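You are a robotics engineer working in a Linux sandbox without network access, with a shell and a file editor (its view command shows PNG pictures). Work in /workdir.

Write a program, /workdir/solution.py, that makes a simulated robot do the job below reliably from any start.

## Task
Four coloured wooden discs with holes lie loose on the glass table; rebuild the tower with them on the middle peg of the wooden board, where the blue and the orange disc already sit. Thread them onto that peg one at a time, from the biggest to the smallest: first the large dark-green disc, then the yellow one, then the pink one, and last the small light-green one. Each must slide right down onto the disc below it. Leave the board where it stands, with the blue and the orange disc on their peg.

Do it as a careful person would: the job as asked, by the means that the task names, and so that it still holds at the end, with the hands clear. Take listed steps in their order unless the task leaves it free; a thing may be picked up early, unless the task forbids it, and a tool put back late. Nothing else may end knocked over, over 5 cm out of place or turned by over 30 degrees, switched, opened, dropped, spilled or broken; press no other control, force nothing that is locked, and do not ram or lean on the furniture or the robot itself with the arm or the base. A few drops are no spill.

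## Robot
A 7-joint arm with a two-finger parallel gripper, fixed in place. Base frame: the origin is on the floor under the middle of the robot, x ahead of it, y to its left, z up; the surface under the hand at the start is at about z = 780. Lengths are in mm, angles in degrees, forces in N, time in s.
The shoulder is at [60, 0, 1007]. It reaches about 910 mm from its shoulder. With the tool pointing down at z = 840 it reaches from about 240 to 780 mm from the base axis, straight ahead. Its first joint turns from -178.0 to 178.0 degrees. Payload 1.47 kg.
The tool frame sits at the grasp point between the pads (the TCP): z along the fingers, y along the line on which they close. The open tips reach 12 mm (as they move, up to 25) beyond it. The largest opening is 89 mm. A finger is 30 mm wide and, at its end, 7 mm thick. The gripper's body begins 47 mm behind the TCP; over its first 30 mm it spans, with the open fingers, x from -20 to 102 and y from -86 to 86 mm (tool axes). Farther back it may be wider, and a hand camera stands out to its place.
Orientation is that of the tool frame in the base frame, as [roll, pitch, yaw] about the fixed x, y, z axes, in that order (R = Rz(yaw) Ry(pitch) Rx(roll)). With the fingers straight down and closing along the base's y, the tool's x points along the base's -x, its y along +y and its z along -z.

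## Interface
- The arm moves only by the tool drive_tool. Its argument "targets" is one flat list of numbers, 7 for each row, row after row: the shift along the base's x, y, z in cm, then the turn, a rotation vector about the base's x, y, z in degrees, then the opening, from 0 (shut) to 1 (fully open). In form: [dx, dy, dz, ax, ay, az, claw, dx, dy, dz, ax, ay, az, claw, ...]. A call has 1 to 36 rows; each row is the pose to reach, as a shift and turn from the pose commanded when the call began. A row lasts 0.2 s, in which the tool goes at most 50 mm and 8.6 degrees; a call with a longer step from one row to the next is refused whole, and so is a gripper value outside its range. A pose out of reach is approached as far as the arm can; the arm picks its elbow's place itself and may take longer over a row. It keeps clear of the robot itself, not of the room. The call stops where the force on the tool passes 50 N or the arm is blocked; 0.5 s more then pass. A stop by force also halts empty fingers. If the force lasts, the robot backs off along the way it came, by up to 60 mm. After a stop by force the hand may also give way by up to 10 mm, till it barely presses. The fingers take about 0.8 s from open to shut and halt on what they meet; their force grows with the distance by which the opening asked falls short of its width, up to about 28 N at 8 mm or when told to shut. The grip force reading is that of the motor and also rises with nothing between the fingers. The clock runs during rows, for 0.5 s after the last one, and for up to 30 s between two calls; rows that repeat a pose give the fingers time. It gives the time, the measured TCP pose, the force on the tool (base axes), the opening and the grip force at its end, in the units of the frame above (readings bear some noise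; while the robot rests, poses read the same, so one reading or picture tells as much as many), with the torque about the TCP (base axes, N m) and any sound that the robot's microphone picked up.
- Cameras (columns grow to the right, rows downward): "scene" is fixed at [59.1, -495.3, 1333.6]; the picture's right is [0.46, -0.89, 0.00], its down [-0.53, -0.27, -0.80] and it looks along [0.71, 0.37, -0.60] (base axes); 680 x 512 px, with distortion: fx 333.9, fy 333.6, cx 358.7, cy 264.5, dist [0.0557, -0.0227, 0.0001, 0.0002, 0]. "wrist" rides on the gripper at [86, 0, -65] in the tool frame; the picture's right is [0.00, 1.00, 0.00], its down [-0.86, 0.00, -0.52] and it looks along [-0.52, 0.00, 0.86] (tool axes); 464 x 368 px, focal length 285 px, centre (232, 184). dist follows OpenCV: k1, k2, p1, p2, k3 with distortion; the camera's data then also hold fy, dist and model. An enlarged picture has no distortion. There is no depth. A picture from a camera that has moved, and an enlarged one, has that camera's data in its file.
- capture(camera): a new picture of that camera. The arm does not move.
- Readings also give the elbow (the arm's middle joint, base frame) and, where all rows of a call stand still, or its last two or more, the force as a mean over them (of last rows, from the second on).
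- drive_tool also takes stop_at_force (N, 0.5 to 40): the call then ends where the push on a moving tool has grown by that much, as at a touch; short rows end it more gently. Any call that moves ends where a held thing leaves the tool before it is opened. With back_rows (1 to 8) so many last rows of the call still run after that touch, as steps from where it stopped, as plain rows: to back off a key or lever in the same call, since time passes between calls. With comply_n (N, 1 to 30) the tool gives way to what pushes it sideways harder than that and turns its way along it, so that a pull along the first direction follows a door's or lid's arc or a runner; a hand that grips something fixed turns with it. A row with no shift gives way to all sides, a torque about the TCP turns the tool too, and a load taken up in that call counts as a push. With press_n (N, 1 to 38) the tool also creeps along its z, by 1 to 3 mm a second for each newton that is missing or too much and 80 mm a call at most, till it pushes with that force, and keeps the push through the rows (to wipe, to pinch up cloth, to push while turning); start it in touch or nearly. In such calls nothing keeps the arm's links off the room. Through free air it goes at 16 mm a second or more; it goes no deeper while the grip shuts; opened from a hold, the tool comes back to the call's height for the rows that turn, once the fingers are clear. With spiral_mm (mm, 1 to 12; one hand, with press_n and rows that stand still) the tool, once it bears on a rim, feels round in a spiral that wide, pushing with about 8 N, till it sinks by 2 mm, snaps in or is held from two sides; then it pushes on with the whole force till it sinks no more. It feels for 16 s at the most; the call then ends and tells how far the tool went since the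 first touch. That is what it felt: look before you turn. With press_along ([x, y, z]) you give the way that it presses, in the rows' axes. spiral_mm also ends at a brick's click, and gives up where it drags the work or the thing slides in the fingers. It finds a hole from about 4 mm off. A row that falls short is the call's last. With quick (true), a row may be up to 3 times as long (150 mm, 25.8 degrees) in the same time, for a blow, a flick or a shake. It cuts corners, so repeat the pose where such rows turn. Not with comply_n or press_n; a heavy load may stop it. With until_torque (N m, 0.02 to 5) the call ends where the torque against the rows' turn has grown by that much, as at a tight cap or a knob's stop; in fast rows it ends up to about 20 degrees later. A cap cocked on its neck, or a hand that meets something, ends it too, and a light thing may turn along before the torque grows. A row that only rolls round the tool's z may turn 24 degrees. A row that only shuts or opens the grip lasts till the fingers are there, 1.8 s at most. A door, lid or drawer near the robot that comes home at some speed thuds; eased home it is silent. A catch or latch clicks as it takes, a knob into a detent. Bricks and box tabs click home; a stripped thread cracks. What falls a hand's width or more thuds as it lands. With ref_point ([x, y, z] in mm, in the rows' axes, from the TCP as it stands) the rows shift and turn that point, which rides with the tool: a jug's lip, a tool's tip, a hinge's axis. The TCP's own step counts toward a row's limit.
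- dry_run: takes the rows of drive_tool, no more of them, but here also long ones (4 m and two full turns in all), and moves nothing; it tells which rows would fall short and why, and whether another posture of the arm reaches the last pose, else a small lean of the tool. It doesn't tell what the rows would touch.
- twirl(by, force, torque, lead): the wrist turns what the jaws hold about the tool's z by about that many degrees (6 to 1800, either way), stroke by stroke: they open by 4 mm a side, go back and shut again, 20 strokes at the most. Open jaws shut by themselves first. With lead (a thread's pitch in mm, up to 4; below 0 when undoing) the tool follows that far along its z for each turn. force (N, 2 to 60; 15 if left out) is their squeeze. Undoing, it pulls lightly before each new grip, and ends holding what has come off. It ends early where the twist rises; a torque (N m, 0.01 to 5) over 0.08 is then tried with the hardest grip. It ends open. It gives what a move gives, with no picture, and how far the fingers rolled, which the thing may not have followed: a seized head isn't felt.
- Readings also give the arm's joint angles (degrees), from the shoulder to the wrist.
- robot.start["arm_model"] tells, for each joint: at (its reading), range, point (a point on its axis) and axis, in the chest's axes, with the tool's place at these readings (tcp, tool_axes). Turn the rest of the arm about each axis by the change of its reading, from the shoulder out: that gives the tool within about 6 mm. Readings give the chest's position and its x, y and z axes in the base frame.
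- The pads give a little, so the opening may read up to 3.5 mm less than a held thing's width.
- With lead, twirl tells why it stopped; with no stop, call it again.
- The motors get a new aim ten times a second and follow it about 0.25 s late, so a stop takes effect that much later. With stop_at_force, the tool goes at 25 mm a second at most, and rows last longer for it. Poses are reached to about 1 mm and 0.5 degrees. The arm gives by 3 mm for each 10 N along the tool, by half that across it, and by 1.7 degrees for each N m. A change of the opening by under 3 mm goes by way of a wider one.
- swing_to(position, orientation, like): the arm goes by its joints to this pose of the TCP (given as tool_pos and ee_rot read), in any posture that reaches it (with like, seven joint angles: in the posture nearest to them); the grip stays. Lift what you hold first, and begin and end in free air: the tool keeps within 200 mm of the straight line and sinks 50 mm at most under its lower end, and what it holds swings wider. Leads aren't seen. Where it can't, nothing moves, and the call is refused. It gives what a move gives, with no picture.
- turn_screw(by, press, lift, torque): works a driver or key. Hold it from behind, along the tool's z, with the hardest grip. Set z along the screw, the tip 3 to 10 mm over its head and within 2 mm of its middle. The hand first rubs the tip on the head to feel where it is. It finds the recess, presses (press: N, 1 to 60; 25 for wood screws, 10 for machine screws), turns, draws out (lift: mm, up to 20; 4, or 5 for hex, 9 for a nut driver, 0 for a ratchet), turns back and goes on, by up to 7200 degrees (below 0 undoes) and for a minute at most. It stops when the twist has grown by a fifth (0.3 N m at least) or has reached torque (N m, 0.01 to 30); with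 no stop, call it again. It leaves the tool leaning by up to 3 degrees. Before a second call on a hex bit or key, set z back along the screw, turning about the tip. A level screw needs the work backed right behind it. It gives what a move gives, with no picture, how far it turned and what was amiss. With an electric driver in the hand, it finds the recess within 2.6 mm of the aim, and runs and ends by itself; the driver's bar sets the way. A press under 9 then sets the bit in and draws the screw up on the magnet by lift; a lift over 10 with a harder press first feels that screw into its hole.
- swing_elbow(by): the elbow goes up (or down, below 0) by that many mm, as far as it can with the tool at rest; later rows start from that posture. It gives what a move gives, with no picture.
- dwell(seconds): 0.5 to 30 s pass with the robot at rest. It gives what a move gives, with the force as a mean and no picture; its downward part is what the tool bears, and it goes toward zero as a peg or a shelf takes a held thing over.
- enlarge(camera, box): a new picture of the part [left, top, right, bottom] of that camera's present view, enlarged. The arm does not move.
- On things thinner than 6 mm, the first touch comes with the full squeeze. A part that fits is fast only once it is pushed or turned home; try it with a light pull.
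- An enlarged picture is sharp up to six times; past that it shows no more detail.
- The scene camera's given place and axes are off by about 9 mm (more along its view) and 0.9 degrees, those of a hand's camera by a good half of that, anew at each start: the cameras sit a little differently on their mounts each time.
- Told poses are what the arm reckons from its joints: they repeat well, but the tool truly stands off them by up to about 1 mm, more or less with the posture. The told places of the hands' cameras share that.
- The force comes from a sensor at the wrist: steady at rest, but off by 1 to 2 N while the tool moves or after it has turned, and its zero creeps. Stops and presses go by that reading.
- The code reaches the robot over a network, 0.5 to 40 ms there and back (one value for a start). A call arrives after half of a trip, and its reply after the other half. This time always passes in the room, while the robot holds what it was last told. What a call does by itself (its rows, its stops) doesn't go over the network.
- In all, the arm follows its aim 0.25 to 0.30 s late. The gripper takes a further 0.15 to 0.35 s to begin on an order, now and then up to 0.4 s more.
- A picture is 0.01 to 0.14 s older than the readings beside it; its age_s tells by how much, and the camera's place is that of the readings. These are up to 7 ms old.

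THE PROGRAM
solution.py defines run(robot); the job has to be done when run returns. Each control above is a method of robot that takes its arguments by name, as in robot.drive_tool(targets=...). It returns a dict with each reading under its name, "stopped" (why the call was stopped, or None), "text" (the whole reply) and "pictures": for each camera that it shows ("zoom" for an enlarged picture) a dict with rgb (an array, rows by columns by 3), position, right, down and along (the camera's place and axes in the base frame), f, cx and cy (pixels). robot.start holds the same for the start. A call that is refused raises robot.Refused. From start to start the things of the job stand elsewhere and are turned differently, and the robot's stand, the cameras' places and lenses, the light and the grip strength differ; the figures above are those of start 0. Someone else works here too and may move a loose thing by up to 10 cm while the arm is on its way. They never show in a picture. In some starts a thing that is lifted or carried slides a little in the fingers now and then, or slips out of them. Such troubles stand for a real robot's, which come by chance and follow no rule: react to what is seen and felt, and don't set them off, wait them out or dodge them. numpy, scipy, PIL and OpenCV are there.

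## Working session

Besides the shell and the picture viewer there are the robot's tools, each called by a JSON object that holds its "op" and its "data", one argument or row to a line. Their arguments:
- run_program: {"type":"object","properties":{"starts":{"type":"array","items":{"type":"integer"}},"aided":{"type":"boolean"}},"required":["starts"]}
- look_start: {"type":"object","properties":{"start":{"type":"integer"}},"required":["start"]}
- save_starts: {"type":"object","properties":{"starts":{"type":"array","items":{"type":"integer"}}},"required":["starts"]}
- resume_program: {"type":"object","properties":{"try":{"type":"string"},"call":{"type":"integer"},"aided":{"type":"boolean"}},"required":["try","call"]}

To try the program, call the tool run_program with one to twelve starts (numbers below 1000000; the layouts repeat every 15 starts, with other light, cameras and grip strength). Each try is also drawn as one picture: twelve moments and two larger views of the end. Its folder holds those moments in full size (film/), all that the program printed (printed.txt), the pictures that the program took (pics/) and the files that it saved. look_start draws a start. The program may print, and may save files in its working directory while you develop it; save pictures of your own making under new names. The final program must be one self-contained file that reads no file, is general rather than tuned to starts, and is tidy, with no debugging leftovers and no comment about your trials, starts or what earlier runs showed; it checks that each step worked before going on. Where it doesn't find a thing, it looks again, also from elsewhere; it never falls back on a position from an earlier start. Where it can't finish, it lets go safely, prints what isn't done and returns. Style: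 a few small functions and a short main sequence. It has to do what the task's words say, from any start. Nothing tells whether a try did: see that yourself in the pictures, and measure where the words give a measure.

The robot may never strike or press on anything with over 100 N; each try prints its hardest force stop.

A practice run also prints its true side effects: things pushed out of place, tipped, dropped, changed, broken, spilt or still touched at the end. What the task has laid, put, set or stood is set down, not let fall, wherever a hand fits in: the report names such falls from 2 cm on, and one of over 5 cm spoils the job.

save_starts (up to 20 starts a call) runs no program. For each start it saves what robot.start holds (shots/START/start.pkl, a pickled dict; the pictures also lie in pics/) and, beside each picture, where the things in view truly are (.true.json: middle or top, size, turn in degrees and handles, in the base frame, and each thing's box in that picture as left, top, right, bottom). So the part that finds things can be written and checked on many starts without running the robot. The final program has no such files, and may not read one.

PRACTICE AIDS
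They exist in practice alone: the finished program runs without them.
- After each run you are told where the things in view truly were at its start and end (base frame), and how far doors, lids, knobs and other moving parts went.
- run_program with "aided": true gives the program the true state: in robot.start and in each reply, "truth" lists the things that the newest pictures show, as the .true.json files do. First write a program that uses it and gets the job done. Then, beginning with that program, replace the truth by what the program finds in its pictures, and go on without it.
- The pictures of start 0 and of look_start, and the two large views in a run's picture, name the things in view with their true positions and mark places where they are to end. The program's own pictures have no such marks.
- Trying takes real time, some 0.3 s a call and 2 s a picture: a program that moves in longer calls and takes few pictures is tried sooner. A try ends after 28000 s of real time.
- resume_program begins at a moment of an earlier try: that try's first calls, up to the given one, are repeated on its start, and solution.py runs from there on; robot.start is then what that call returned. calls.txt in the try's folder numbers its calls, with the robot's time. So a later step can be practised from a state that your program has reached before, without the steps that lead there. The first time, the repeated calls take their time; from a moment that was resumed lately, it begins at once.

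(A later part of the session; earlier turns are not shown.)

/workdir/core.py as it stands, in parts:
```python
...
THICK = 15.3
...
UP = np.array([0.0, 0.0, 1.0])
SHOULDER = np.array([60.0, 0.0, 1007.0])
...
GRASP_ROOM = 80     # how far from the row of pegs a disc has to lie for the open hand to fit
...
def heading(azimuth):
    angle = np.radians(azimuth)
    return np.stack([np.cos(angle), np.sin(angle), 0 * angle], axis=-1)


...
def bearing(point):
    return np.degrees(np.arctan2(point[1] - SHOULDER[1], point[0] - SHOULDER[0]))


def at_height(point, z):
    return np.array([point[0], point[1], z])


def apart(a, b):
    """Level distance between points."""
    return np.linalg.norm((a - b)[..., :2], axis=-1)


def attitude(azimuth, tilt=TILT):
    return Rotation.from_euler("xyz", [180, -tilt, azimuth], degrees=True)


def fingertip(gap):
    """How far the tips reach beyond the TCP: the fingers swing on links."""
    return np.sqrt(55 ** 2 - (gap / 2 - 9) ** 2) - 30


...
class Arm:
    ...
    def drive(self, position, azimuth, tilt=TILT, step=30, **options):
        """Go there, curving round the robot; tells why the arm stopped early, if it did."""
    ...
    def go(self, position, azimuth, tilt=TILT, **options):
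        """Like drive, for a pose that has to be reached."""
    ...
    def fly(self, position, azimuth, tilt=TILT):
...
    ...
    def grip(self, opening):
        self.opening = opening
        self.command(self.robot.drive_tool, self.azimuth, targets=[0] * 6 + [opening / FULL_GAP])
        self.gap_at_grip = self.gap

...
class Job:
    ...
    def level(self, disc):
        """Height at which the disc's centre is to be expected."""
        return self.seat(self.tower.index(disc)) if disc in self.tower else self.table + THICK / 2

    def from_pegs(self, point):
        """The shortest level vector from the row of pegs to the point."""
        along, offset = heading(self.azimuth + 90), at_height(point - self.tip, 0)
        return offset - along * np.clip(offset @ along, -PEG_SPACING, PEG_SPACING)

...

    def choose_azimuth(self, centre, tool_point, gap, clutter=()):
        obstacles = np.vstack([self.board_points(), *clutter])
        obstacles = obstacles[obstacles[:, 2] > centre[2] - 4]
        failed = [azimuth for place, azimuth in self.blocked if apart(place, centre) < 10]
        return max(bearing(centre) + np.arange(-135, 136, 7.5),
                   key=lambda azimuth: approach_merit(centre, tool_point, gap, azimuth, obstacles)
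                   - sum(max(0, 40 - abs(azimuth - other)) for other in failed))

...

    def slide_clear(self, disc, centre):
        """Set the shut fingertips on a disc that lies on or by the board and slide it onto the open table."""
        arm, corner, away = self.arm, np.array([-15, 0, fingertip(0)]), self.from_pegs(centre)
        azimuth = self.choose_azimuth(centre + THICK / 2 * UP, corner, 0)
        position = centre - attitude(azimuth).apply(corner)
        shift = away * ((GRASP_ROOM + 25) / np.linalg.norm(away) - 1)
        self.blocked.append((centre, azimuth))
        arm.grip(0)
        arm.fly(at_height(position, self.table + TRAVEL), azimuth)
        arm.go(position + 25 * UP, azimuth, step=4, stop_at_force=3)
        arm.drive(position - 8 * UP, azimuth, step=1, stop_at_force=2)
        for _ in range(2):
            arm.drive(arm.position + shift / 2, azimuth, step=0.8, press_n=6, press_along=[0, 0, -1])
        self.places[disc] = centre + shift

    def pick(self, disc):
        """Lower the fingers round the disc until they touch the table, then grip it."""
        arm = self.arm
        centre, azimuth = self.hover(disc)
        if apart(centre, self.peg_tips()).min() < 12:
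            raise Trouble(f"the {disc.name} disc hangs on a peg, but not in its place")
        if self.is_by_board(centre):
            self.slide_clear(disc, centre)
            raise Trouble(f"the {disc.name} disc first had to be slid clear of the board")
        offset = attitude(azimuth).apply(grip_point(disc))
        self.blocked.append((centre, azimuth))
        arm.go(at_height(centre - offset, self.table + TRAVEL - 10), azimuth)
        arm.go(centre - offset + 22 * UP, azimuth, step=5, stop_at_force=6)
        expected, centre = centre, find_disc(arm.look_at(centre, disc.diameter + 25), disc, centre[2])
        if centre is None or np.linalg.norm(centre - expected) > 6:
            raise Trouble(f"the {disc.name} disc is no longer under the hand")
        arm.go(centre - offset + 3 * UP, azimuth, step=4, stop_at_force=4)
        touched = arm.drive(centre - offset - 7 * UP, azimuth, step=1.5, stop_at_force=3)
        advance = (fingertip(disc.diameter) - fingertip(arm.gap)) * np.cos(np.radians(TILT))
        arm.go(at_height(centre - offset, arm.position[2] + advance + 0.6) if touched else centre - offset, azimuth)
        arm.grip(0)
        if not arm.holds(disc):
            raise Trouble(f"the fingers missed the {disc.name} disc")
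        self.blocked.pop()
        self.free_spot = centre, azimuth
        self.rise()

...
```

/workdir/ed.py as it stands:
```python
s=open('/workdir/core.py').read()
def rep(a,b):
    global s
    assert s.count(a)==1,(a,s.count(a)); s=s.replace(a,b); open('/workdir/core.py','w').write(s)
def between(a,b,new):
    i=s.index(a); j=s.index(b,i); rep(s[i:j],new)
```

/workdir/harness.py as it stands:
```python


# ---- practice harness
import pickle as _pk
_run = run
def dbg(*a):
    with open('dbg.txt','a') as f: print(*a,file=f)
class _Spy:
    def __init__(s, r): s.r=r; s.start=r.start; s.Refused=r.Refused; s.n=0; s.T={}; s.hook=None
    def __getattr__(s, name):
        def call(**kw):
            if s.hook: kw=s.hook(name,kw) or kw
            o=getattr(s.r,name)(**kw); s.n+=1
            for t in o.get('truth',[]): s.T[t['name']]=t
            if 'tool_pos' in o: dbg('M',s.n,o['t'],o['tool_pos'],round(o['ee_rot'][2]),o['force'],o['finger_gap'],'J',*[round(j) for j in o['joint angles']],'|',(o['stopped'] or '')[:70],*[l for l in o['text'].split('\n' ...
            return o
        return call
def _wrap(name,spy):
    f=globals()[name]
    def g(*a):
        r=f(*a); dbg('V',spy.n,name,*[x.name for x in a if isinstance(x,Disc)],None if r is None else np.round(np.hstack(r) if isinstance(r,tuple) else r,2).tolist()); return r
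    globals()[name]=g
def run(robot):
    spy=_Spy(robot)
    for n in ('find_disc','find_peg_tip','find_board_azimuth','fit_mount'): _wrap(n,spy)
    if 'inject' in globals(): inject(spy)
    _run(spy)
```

```bash
cd /workdir && python - <<'E'
from ed import *
between('    def slide_clear(','    def pick(','''    def slide_clear(self, disc, centre):
        """Set the shut fingertips on a disc that lies on or by the board and stroke it onto the open table."""
        arm, corner, away = self.arm, np.array([-15, 0, fingertip(0)]), self.from_pegs(centre)
        veer = (0, 75, -75)[len(self.failed_at(centre)) % 3]
        stroke = 12 * heading(bearing(SHOULDER + away) + veer) - 6 * UP
        azimuth = self.choose_azimuth(centre + THICK / 2 * UP, corner, 0)
        offset = attitude(azimuth).apply(corner)
        self.blocked.append((centre, azimuth))
        arm.grip(0)
        arm.fly(at_height(centre - offset, self.table + TRAVEL), azimuth)
        arm.go(at_height(centre, self.table + 45) - offset, azimuth, step=4, stop_at_force=3)
        arm.drive(at_height(centre, self.table + 8) - offset, azimuth, step=1, stop_at_force=2)
        for _ in range(12):
            under = arm.position + offset
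            if under[2] < self.table + 7 or np.linalg.norm(self.from_pegs(under)) > GRASP_ROOM + 20:
                break
            arm.drive(arm.position + stroke, azimuth, step=2, stop_at_force=6)
        self.places[disc] = at_height(under, self.level(disc))

''')
rep('''        failed = [azimuth for place, azimuth in self.blocked if apart(place, centre) < 10]
''','')
rep('for other in failed))','for other in self.failed_at(centre)))')
rep('''    def choose_azimuth(''','''    def failed_at(self, centre):
        return [azimuth for place, azimuth in self.blocked if apart(place, centre) < 10]

    def choose_azimuth(''')
E
tail -6 solution.py > res.py; cat core.py harness.py res.py > solution.py
```

```text
(no output)
```

{"op": "resume_program", "data": {
  "try": "018_start152",
  "call": 45
}}

```text
start 152: the program crashed; ended at 293 s after 149 calls; force stops 0; side effects: disc green is still touched; disc green was dropped, not set down; picture: runs/021_start152/film.png
truly, at the start (base frame, mm): large green disc middle [616.0, 30.0, 788.0], turned -160.0 degrees; middle peg top [521.0, 175.0, 792.0], turned -92.0 degrees; yellow disc middle [356.0, 150.0, 788.0], turned -21.0 degrees; pink disc middle [471.0, 548.0, 788.0], turned 59.0 degrees; small green disc middle [449.0, 342.0, 788.0], turned -17.0 degrees; orange disc middle [522.0, 176.0, 815.0], turned -73.0 degrees; blue disc middle [521.0, 175.0, 800.0], turned -90.0 degrees; wooden peg board middle [521.0, 175.0, 852.0], turned -92.0 degrees; terminal cover middle [653.0, 417.0, 816.0], turned to -0.0 degrees (shut 0.0, open 85.0); red stop button middle [681.0, 523.0, 869.0], slid to 0.0 (shut 0.0, open 4.0); power unit middle [723.0, 464.0, 818.0], turned -90.0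 degrees; black capacitor middle [785.0, 508.0, 863.0], turned -90.0 degrees; mains cord middle [773.0, 79.0, 783.0]
truly, at the end (base frame, mm): large green disc middle [475.0, 166.0, 795.0], turned 48.0 degrees; middle peg top [527.0, 179.0, 792.0], turned -92.0 degrees; yellow disc middle [356.0, 150.0, 788.0], turned -21.0 degrees; orange disc middle [528.0, 179.0, 815.0], turned -73.0 degrees; blue disc middle [527.0, 178.0, 800.0], turned -90.0 degrees; wooden peg board middle [527.0, 179.0, 852.0], turned -92.0 degrees; terminal cover middle [653.0, 417.0, 816.0], turned to -0.0 degrees (shut 0.0, open 85.0); mains cord middle [773.0, 79.0, 783.0]; power unit middle [723.0, 464.0, 818.0], turned -90.0 degrees; red stop button middle [681.0, 523.0, 869.0], slid to 0.0 (shut 0.0, open 4.0)
truly, parts that move: terminal cover turns from 0 (shut) to 85 (open) degrees: -0 at the start, -0 to -0 on the way, -0 at the end; red stop button slides from 0 (shut) to 4 (open) mm: 0 at the start, 0 to 0 on the way, 0 at the end
Trying again: the dark-green disc first had to be slid clear of the board
Trying again: the dark-green disc first had to be slid clear of the board
Trying again: the dark-green disc first had to be slid clear of the board
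Trying again: the dark-green disc first had to be slid clear of the board
Trying again: the dark-green disc first had to be slid clear of the board
Traceback (most recent call last):
  File "solution.py", line 677, in run
    _run(spy)
    ~~~~^^^^^
  File "solution.py", line 682, in _run
    retried(lambda a: job.stack(d,a+1),6)
    ~~~~~~~^^^^^^^^^^^^^^^^^^^^^^^^^^^^^^
  File "solution.py", line 367, in retried
    return step(tries - 1)
  File "solution.py", line 682, in <lambda>
    retried(lambda a: job.stack(d,a+1),6)
                      ~~~~~~~~~^^^^^^^
  File "solution.py", line 627, in stack
    self.pick(disc)
    ~~~~~~~~~^^^^^^
  File "solution.py", line 538, in pick
    raise Trouble(f"the {disc.name} disc first had to be slid clear of the board")
<run_path>.Trouble: the dark-green disc first had to be slid clear of the board
```

```bash
cd /workdir && grep '^M' runs/021_start152/dbg.txt | awk '$6+0<846 {printf "%s:%s%s%s %s; ",$2,$4,$5,$6,($0~/stopped/)?"s":""}'; echo; grep '^V' runs/021_start152/dbg.txt | grep -v None | head -20
```

```text
17:[475.8,173.9,842.1] s; 18:[464.0,174.4,836.6] ; 19:[452.2,175.5,830.4] ; 20:[440.1,175.2,824.0] ; 21:[427.7,175.8,818.1] ; 22:[415.4,176.0,812.0] ; 23:[415.8,176.0,812.1] ; 37:[475.5,173.3,840.2] s; 38:[471.1,161.2,833.9] ; 39:[470.1,156.9,833.1] s; 40:[469.6,156.4,832.8] s; 41:[469.4,156.0,832.8] s; 42:[468.9,155.6,832.5] s; 43:[469.0,155.1,832.2] s; 44:[468.9,154.7,832.0] s; 45:[469.3,155.3,832.1] s; 46:[469.3,155.5,832.0] s; 47:[468.3,154.6,831.7] s; 48:[468.2,152.4,831.7] s; 49:[466.9,148.6,830.5] s; 50:[467.0,148.8,830.6] ; 64:[470.1,166.5,833.3] s; 65:[470.0,167.9,833.2] s; 66:[470.0,168.3,833.0] s; 67:[470.4,169.6,833.0] s; 68:[470.5,169.6,832.9] s; 69:[470.5,169.6,832.9] s; 70:[470.6,169.5,832.8] s; 71:[470.4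,169.4,832.8] s; 72:[470.1,169.3,832.6] s; 73:[470.2,169.7,832.6] s; 74:[470.0,169.7,832.4] s; 75:[470.0,170.4,832.3] s; 76:[470.2,171.5,832.5] s; 77:[469.7,170.7,832.4] ; 91:[470.8,180.1,832.5] s; 92:[458.2,180.4,827.0] ; 93:[456.1,180.2,826.7] s; 94:[456.4,180.2,826.7] s; 95:[455.5,180.2,826.9] s; 96:[457.1,180.5,826.7] s; 97:[456.1,180.0,826.9] s; 98:[456.9,180.2,826.4] s; 99:[458.2,179.8,826.5] s; 100:[455.7,180.2,826.6] s; 101:[456.9,180.2,826.7] s; 102:[457.9,180.1,826.5] s; 103:[456.6,179.8,827.0] s; 104:[458.0,180.0,826.3] ; 118:[469.4,181.4,831.3] s; 119:[458.5,182.2,826.6] ; 120:[453.7,182.7,824.7] s; 121:[448.8,182.8,821.3] s; 122:[437.4,183.3,815.1] ; 123:[437.3,182.9,815.1] ; 137:[471.7,178.8,833.0] s; 138:[469.7,175.4,832.1] s; 139:[469.8,175.1,831.9] s; 140:[467.2,165.6,826.9] s; 141:[467.2,164.9,826.7] s; 142:[466.3,164.0,826.7] s; 143:[466.4,164.0,826.7] s; 144:[466.6,164.1,826.7] s; 145:[466.4,163.6,826.7] s; 146:[466.7,163.3,826.7] s; 147:[466.4,162.9,826.7] s; 148:[466.4,162.6,826.7] s; 149:[467.2,162.9,826.5] s; 
V 29 find_disc dark-green [479.5, 173.28, 782.63]
V 30 find_disc dark-green [484.0, 171.97, 749.97]
V 54 find_disc dark-green [467.79, 169.29, 801.58]
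V 56 find_disc dark-green [468.81, 171.38, 781.99]
V 57 find_disc dark-green [468.65, 170.92, 769.85]
V 59 find_disc dark-green [469.11, 167.35, 780.1]
V 60 find_disc dark-green [470.7, 168.33, 788.21]
V 81 find_disc dark-green [469.26, 181.09, 800.7]
V 83 find_disc dark-green [469.73, 183.01, 781.29]
V 84 find_disc dark-green [468.87, 182.09, 766.29]
V 86 find_disc dark-green [470.34, 182.93, 782.78]
V 108 find_disc dark-green [468.86, 180.75, 799.08]
V 110 find_disc dark-green [470.31, 182.2, 784.06]
V 111 find_disc dark-green [470.73, 181.84, 783.18]
V 113 find_disc dark-green [470.02, 182.6, 782.35]
V 129 find_disc dark-green [472.69, 181.82, 784.16]
V 130 find_disc dark-green [473.18, 181.29, 784.1]
V 132 find_disc dark-green [471.58, 179.83, 780.12]
```

```bash
cd /workdir && cat -n core.py | sed -n 1,360p
```

```text
     1	"""Rebuild the tower of discs on the middle peg of the board.
     2	
     3	The hand leans back by TILT throughout. Its camera then looks straight down, and the peg passes
     4	in front of the gripper's body, so that each disc can be led all the way down before it is let go.
     5	Lengths are in mm and angles in degrees; an azimuth is the compass direction the fingers point in.
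     6	"""
     7	from collections import namedtuple
     8	
     9	import cv2
    10	import numpy as np
    11	from scipy.ndimage import map_coordinates
    12	from scipy.optimize import least_squares
    13	from scipy.spatial.transform import Rotation
    14	
    15	Disc = namedtuple("Disc", "name diameter hue hue_span saturation")
    16	Ring = namedtuple("Ring", "centre scale cover hue")
    17	
    18	ORANGE = Disc("orange", 52.8, 16, 13, 0.5)
    19	LOOSE = [Disc("dark-green", 48.3, 113, 30, 0.33), Disc("yellow", 43.6, 57, 15, 0.35),
    20	         Disc("pink", 39.1, 351, 18, 0.3), Disc("light-green", 34.1, 87, 25, 0.27)]
    21	THICK = 15.3
    22	WOOD_HUE = 33
    23	BOARD_HALF_LENGTH, BOARD_HALF_WIDTH, BOARD_HEIGHT = 100, 40, 12.3
    24	PEG_RADIUS, PEG_SPACING, PEG_HEIGHT = 5.1, 67.5, 145
    25	TABLE_ABOUT = 780
    26	
    27	UP = np.array([0.0, 0.0, 1.0])
    28	SHOULDER = np.array([60.0, 0.0, 1007.0])
    29	CAMERA = np.array([86.0, 0.0, -65.0])
    30	CAMERA_AXES = np.array([[0, 1, 0], [-0.856, 0, -0.517], [-0.517, 0, 0.856]]).T
    31	EASY_JOINTS = np.array([[-150, -100, -150, 0, -150, -10, -168], [150, 70, 150, 175, 150, 150, 168]])
    32	FULL_GAP = 89
    33	SLACK = 18          # how much wider than a disc the fingers stand as they come down round it
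    34	GRASP_ROOM = 80     # how far from the row of pegs a disc has to lie for the open hand to fit
    35	TILT = 35
    36	TRAVEL = 198        # height of the TCP over the table at which hand and disc clear the pegs
    37	
    38	
    39	class Trouble(Exception):
    40	    """A step has not worked."""
    41	
    42	
    43	def heading(azimuth):
    44	    angle = np.radians(azimuth)
    45	    return np.stack([np.cos(angle), np.sin(angle), 0 * angle], axis=-1)
    46	
    47	
    48	SPOKES = heading(np.arange(0, 360, 5.0))
    49	
    50	
    51	def bearing(point):
    52	    return np.degrees(np.arctan2(point[1] - SHOULDER[1], point[0] - SHOULDER[0]))
    53	
    54	
    55	def at_height(point, z):
    56	    return np.array([point[0], point[1], z])
    57	
    58	
    59	def apart(a, b):
    60	    """Level distance between points."""
    61	    return np.linalg.norm((a - b)[..., :2], axis=-1)
    62	
    63	
    64	def attitude(azimuth, tilt=TILT):
    65	    return Rotation.from_euler("xyz", [180, -tilt, azimuth], degrees=True)
    66	
    67	
    68	def fingertip(gap):
    69	    """How far the tips reach beyond the TCP: the fingers swing on links."""
    70	    return np.sqrt(55 ** 2 - (gap / 2 - 9) ** 2) - 30
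    71	
    72	
    73	def grip_point(disc):
    74	    """Where a held disc's centre belongs, in the tool frame."""
    75	    return np.array([-10.3, 0, fingertip(disc.diameter) - 4.7])
    76	
    77	
    78	# ---------------------------------------------------------------- seeing
    79	
    80	class View:
    81	    """A wrist picture, with the camera's place corrected by its mounting error."""
    82	
    83	    def __init__(self, picture, mount):
    84	        axes = np.column_stack([picture[key] for key in ("right", "down", "along")])
    85	        self.eye = picture["position"] + axes @ mount[:3]
    86	        self.axes = axes @ Rotation.from_rotvec(mount[3:], degrees=True).as_matrix()
    87	        self.focal, self.middle = picture["f"], np.array([picture["cx"], picture["cy"]]) - 0.5
    88	        smooth = cv2.GaussianBlur(picture["rgb"].astype(np.float32) / 255, (0, 0), 0.8)
    89	        self.hue, self.saturation, self.value = cv2.split(cv2.cvtColor(smooth, cv2.COLOR_RGB2HSV))
    90	        self.chroma = self.saturation * self.value
    91	
    92	    def pixels(self, points):
    93	        local = (points - self.eye) @ self.axes
    94	        return self.focal * local[..., :2] / local[..., 2:] + self.middle
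    95	
    96	    def on_level(self, pixels, z):
    97	        rays = np.insert((pixels - self.middle) / self.focal, 2, 1, axis=-1) @ self.axes.T
    98	        return self.eye + rays * (z - self.eye[2]) / rays[..., 2:]
    99	
   100	    def sample(self, layer, points):
   101	        return map_coordinates(layer, np.moveaxis(self.pixels(points), -1, 0)[::-1], order=1, mode="nearest")
   102	
   103	    def hue_gap(self, hue):
   104	        return np.abs((self.hue - hue + 180) % 360 - 180)
   105	
   106	    def tint(self, hue):
   107	        """How strongly each pixel shows that hue."""
   108	        return self.chroma * np.clip(1 - (self.hue_gap(hue) / 28) ** 4, 0, 1)
   109	
   110	    def hue_of(self, disc, centre, radius):
   111	        """The hue that the disc has in this light."""
   112	        body = centre + 0.72 * radius * SPOKES
   113	        return disc.hue + np.median(self.sample((self.hue - disc.hue + 180) % 360 - 180, body))
   114	
   115	    def outlines(self, disc, z):
   116	        """Outlines, on the level z, of the patches of the disc's colour that are more than slivers."""
   117	        mask = (self.hue_gap(disc.hue) < disc.hue_span) & (self.saturation > disc.saturation) & (self.chroma > 0.05)
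   118	        sliver = 2 * max(1, round(self.focal / (self.eye[2] - z))) + 1
   119	        mask = cv2.morphologyEx(mask.astype(np.uint8), cv2.MORPH_OPEN, np.ones((sliver, sliver), np.uint8))
   120	        contours, _ = cv2.findContours(mask, cv2.RETR_EXTERNAL, cv2.CHAIN_APPROX_NONE)
   121	        return [self.on_level(contour[:, 0], z) for contour in contours if len(contour) >= 30]
   122	
   123	
   124	def rough_circle(points, disc):
   125	    """The circle (x, y, radius) of about the disc's size that most of the points lie on, or None."""
   126	    flat = points[:, :2] @ [1, 1j]
   127	    a, b, c = flat[np.random.default_rng(0).integers(len(flat), size=(3, 1000))]
   128	    with np.errstate(all="ignore"):
   129	        ratio = (c - a) / (b - a)
   130	        centres = a + (b - a) * (ratio - abs(ratio) ** 2) / (2j * ratio.imag)
   131	        radii = abs(a - centres)
   132	        votes = (abs(abs(flat[:, None] - centres) - radii) < 1).sum(0) * (abs(2 * radii / disc.diameter - 1.05) < 0.35)
   133	    best = votes.argmax()
   134	    return [centres[best].real, centres[best].imag, radii[best]] if votes[best] >= 15 else None
   135	
   136	
   137	def fit_ring(view, disc, z, circle):
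   138	    """Refine a circle on the edge of the disc's colour; cover is the share of its rim that shows."""
   139	    drop = view.eye[2] - z
   140	    grain = drop / view.focal
   141	    middle = at_height(circle, z)
   142	    hue = view.hue_of(disc, middle, circle[2])
   143	    reach = circle[2] + np.linspace(-1, 1, 61) * (1.5 + 2.5 * grain)
   144	    profiles = np.minimum.accumulate(view.sample(view.tint(hue), middle + SPOKES[:, None] * reach[:, None]), axis=1)
   145	    sharp = profiles[:, -1] < 0.6 * profiles[:, 0] - 0.01
   146	    falls = np.clip(profiles[:, :-4] - profiles[:, 4:], 1e-6, None) ** 4
   147	    rim = middle + SPOKES * (falls @ reach[2:-2] / falls.sum(1))[:, None]
   148	    bulge = THICK / 2 * (np.hypot(1, ((rim - view.eye) * SPOKES).sum(1) / drop) - 1)
   149	    for loss in ("soft_l1", "cauchy"):
   150	        fit = least_squares(lambda c: sharp * (apart(rim, c) - bulge - c[2]), circle,
   151	                            loss=loss, f_scale=0.15 + 0.4 * grain)
   152	        circle = fit.x
   153	    cover = np.mean(sharp & (np.abs(fit.fun) < 0.5 + 0.3 * grain))
   154	    return Ring(at_height(circle, z), 2 * circle[2] / disc.diameter, cover, hue)
   155	
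   156	
   157	def is_disc(view, disc, ring):
   158	    """Round, of the right size and hue, with a solid body and a hole."""
   159	    tint = view.tint(ring.hue)
   160	    body = np.median(view.sample(tint, ring.centre + SPOKES * 0.31 * ring.scale * disc.diameter))
   161	    hole = np.percentile(view.sample(tint, ring.centre + SPOKES * 3), 25)
   162	    return (ring.cover > 0.45 and 0.88 < ring.scale < 1.2 and abs(ring.hue - disc.hue) < 0.8 * disc.hue_span
   163	            and body > 0.05 and hole < 0.75 * body)
   164	
   165	
   166	def find_disc(view, disc, z):
   167	    """The centre of the disc, expected near height z and ranged by its apparent size; or None."""
   168	    circles = [rough_circle(outline, disc) for outline in view.outlines(disc, z)]
   169	    rings = [fit_ring(view, disc, z, circle) for circle in circles if circle]
   170	    ring = max((ring for ring in rings if is_disc(view, disc, ring)), key=lambda ring: ring.cover, default=None)
   171	    return ring and view.eye + (ring.centre - view.eye) / ring.scale
   172	
   173	
   174	def find_ovals(view, disc, z):
   175	    """Centres, on the level z, of the patches that could be the disc lying aslant."""
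   176	    for outline in view.outlines(disc, z):
   177	        outline = outline[:, :2].astype(np.float32)
   178	        middle, sides, _ = cv2.minAreaRect(outline)
   179	        width, length = np.sort(sides) / disc.diameter
   180	        if 0.88 < length < 1.2 and width > 0.4 and cv2.contourArea(outline) > 0.68 * np.prod(sides):
   181	            yield at_height(middle, z)
   182	
   183	
   184	def find_peg_tip(view, disc, centre, z):
   185	    """The tip at height z, as the largest round patch of wood in front of the top disc; or None."""
   186	    rim = view.pixels(centre + SPOKES * 0.47 * disc.diameter)
   187	    inside = cv2.fillConvexPoly(np.zeros(view.hue.shape, np.uint8), rim.astype(np.int32), 1) > 0
   188	    colour = view.saturation * np.exp(1j * np.radians(view.hue - view.hue_of(disc, centre, disc.diameter / 2)))
   189	    unlike_disc = abs(colour - np.median(view.saturation[inside])) > 0.2
   190	    wood = inside & unlike_disc & (view.value > 0.4 * np.median(view.value[inside]))
   191	    wood = cv2.morphologyEx(wood.astype(np.uint8), cv2.MORPH_CLOSE, np.ones((5, 5), np.uint8))
   192	    _, radius, _, pixel = cv2.minMaxLoc(cv2.GaussianBlur(cv2.distanceTransform(wood, cv2.DIST_L2, 0), (0, 0), 1))
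   193	    widest = z - PEG_RADIUS
   194	    if abs(radius * (view.eye[2] - widest) / view.focal - PEG_RADIUS) > 1:
   195	        return None
   196	    return at_height(view.on_level(np.array(pixel), widest), z)
   197	
   198	
   199	def find_board_azimuth(view, tip):
   200	    """The direction square to the row of pegs, away from the robot, seen from over the middle tip."""
   201	    azimuths = np.arange(0, 180, 0.5)
   202	    sides = heading(azimuths + 90)[:, None] * np.array([[-PEG_SPACING], [PEG_SPACING]])
   203	    shafts = tip + sides[:, :, None] - UP * np.arange(5, 105, 5.0)[:, None]
   204	    score = view.sample(view.chroma * (view.hue_gap(WOOD_HUE) < 15), shafts).mean((1, 2))
   205	    weight = np.clip(score - 0.8 * score.max(), 0, None)
   206	    azimuth = np.degrees(np.angle(weight @ np.exp(2j * np.radians(azimuths)))) / 2
   207	    return bearing(tip) + (azimuth - bearing(tip) + 90) % 180 - 90
   208	
   209	
   210	def find_clutter(view, disc, centre):
   211	    """Points on coloured things round the disc, such as other discs and wires."""
   212	    coloured = (view.saturation > 0.35) & (view.chroma > 0.2) & (view.hue_gap(WOOD_HUE - 5) > 18)
   213	    points = view.on_level(2 * np.argwhere(coloured[::2, ::2])[:, ::-1], centre[2] + THICK / 2)
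   214	    distance = apart(points, centre)
   215	    return points[(distance > disc.diameter / 2 + 5) & (distance < 120)]
   216	
   217	
   218	def fit_mount(views, centres):
   219	    """The camera's mounting error and the true place of one disc that was sighted from many poses."""
   220	    seen = np.array([(centre - view.eye) @ view.axes for view, centre in zip(views, centres)])
   221	
   222	    def misfit(x):
   223	        due = np.array([(x[6:9] - view.eye) @ view.axes - x[:3] for view in views])
   224	        due = due @ Rotation.from_rotvec(x[3:6], degrees=True).as_matrix()
   225	        across = (due - seen * due[:, 2:] / seen[:, 2:])[:, :2]
   226	        return np.r_[across.ravel() / 0.4, due[:, 2] - seen[:, 2] * x[9],
   227	                     x[:3] / [5, 5, 8], x[3:6] / 0.5, (x[9] - 1) / 0.005]
   228	
   229	    fit = least_squares(misfit, np.r_[np.zeros(6), centres[0], 1], loss="soft_l1")
   230	    if np.sqrt(np.mean(fit.fun ** 2)) > 1.5:
   231	        raise Trouble("the sightings of the tower disagree")
   232	    return fit.x[:6], fit.x[6:9]
   233	
   234	
   235	# ---------------------------------------------------------------- moving
   236	
   237	class Arm:
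   238	    """The robot, moved by TCP position, azimuth and tilt."""
   239	
   240	    def __init__(self, robot):
   241	        self.robot, self.mount = robot, np.zeros(6)
   242	        self.opening = self.gap_at_grip = FULL_GAP
   243	        self.note(robot.start, bearing(robot.start["tool_pos"]) - robot.start["joint angles"][6])
   244	
   245	    def note(self, reply, azimuth_about):
   246	        self.position, self.gap = np.array(reply["tool_pos"]), reply["finger_gap"]
   247	        self.rotation = Rotation.from_euler("xyz", reply["ee_rot"], degrees=True)
   248	        self.azimuth = azimuth_about + (reply["ee_rot"][2] - azimuth_about + 180) % 360 - 180
   249	        self.tilt, self.joints = -reply["ee_rot"][1], np.array(reply["joint angles"])
   250	
   251	    def command(self, control, azimuth_about, **arguments):
   252	        """Make one call of the robot; tells why the arm stopped early, if it did."""
   253	        try:
   254	            reply = control(**arguments)
   255	        except self.robot.Refused as refusal:
   256	            raise Trouble(refusal) from refusal
   257	        self.note(reply, azimuth_about)
   258	        return reply["stopped"]
   259	
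   260	    def is_at(self, position, azimuth):
   261	        return np.linalg.norm(self.position - position) < 3 and abs(self.azimuth - azimuth) < 3
   262	
   263	    def drive(self, position, azimuth, tilt=TILT, step=30, **options):
   264	        """Go there, curving round the robot; tells why the arm stopped early, if it did."""
   265	        turn = np.array([azimuth - self.azimuth, tilt - self.tilt])
   266	        sweep = Rotation.from_rotvec((bearing(position) - bearing(self.position)) * UP, degrees=True)
   267	        start, end = self.position - SHOULDER, sweep.inv().apply(position - SHOULDER)
   268	        count = np.ceil(max(np.linalg.norm(position - self.position) / step, np.linalg.norm(turn) / 6)).clip(1, 36)
   269	        rows = []
   270	        for part in np.arange(1, count + 1) / count:
   271	            shift = (sweep ** part).apply(start + part * (end - start)) - start
   272	            rotation = attitude(*(part * turn + [self.azimuth, self.tilt])) * self.rotation.inv()
   273	            rows += [*shift / 10, *rotation.as_rotvec(degrees=True), self.opening / FULL_GAP]
   274	        return self.command(self.robot.drive_tool, azimuth - turn[0] / 2, targets=list(map(float, rows)), **options)
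   275	
   276	    def go(self, position, azimuth, tilt=TILT, **options):
   277	        """Like drive, for a pose that has to be reached."""
   278	        for _ in range(3):
   279	            stopped = self.drive(position, azimuth, tilt, **options)
   280	            if stopped:
   281	                raise Trouble(stopped)
   282	            if self.is_at(position, azimuth):
   283	                return
   284	        raise Trouble("a pose is out of reach")
   285	
   286	    def unwind(self):
   287	        """Go high up, where the upper arm stands upright, and swing from there to an untwisted posture."""
   288	        ahead = float(np.clip(bearing(self.position) - 20 * np.sign(self.joints[0]), -20, 40))
   289	        self.go(SHOULDER + 590 * heading(ahead) + 160 * UP, ahead)
   290	        goal = SHOULDER + 490 * heading(ahead) + 200 * UP
   291	        self.command(self.robot.swing_to, ahead, position=goal.tolist(), orientation=[180, -TILT, ahead],
   292	                     like=[ahead, -22, 0, 115, 0, 52, 0])
   293	
   294	    def fly(self, position, azimuth, tilt=TILT):
   295	        """A move above the pegs, elbow on top. If it ends twisted or falls short, it is made anew."""
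   296	        if apart(self.position, position) > 100:
   297	            self.command(self.robot.swing_elbow, self.azimuth, by=300)
   298	        stopped = self.drive(position, azimuth, tilt)
   299	        if stopped:
   300	            raise Trouble(stopped)
   301	        if any(self.joints != self.joints.clip(*EASY_JOINTS)) or np.linalg.norm(self.position - position) > 10:
   302	            self.unwind()
   303	        if not self.is_at(position, azimuth):
   304	            self.go(position, azimuth, tilt)
   305	
   306	    def put_camera(self, eye, azimuth, tilt):
   307	        self.fly(eye - attitude(azimuth, tilt).apply(CAMERA), azimuth, tilt)
   308	
   309	    def grip(self, opening):
   310	        self.opening = opening
   311	        self.command(self.robot.drive_tool, self.azimuth, targets=[0] * 6 + [opening / FULL_GAP])
   312	        self.gap_at_grip = self.gap
   313	
   314	    def holds(self, disc):
   315	        return self.opening == 0 and -4 < self.gap - disc.diameter < 3
   316	
   317	    def look(self):
   318	        return View(self.robot.capture(camera="wrist")["pictures"]["wrist"], self.mount)
   319	
   320	    def look_at(self, point, span):
   321	        """An enlarged picture that shows span mm round the point."""
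   322	        lens = self.robot.start["pictures"]["wrist"]
   323	        size = np.array(lens["rgb"].shape[1::-1])
   324	        local = (self.rotation.inv().apply(point - self.position) - CAMERA) @ CAMERA_AXES - self.mount[:3]
   325	        half = size / 2 * np.clip(lens["f"] * span / local[2] / size[1], 1 / 6, 1)
   326	        middle = np.clip(lens["f"] * local[:2] / local[2] + [lens["cx"], lens["cy"]], half, size - half)
   327	        box = [int(round(edge)) for edge in (*(middle - half), *(middle + half))]
   328	        return View(self.robot.enlarge(camera="wrist", box=box)["pictures"]["zoom"], self.mount)
   329	
   330	
   331	def wrist_centre(position, rotation):
   332	    axis = rotation.apply(UP)
   333	    top = position - 247 * axis
   334	    side = np.cross(axis, np.cross(SHOULDER - top, axis))
   335	    return top + 76 * side / np.linalg.norm(side)
   336	
   337	
   338	def hand_clearance(gap, points):
   339	    """Least distance from points in the tool frame to fingers, knuckles, body and camera; below 0 inside."""
   340	    low = np.array([[-15, (gap - SLACK) / 2, -30], [-20, -99, -100], [-65, -99, -290], [60, -99, -130]])
   341	    high = np.array([[15, gap / 2 + 10, 24], [20, gap / 2 + 42, -25], [45, 60, -75], [115, 40, -50]])
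   342	    folded = np.column_stack([points[:, 0], abs(points[:, 1]), points[:, 2]])[:, None]
   343	    outside = np.maximum(low - folded, folded - high)
   344	    return (np.linalg.norm(outside.clip(0), axis=2) + outside.max(2).clip(None, 0)).min()
   345	
   346	
   347	def approach_merit(centre, tool_point, gap, azimuth, obstacles):
   348	    """High where bringing that point of the hand to the centre leaves room and is in easy reach."""
   349	    rotation = attitude(azimuth)
   350	    position = centre - rotation.apply(tool_point)
   351	    hand = hand_clearance(gap, rotation.inv().apply(obstacles - position))
   352	    wrist, lifted = wrist_centre(position, rotation), wrist_centre(position + 170 * UP, rotation)
   353	    forearm = np.linspace(wrist, wrist - 200 * heading(bearing(wrist)) + 50 * UP, 6)
   354	    arm = np.linalg.norm(obstacles[:, None] - forearm, axis=2).min()
   355	    cramped, stretched = 300 - np.linalg.norm(wrist - SHOULDER), np.linalg.norm(lifted - SHOULDER) - 590
   356	    return (min(hand, 30) + 3 * min(hand, 8) + 0.4 * min(arm, 150) - 0.3 * max(cramped, 0) - max(cramped - 70, 0)
   357	            - 0.5 * max(stretched, 0) - 0.05 * abs(azimuth - bearing(centre)) - 0.02 * abs(azimuth))
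   358	
   359	
   360	def retried(step, tries):
```

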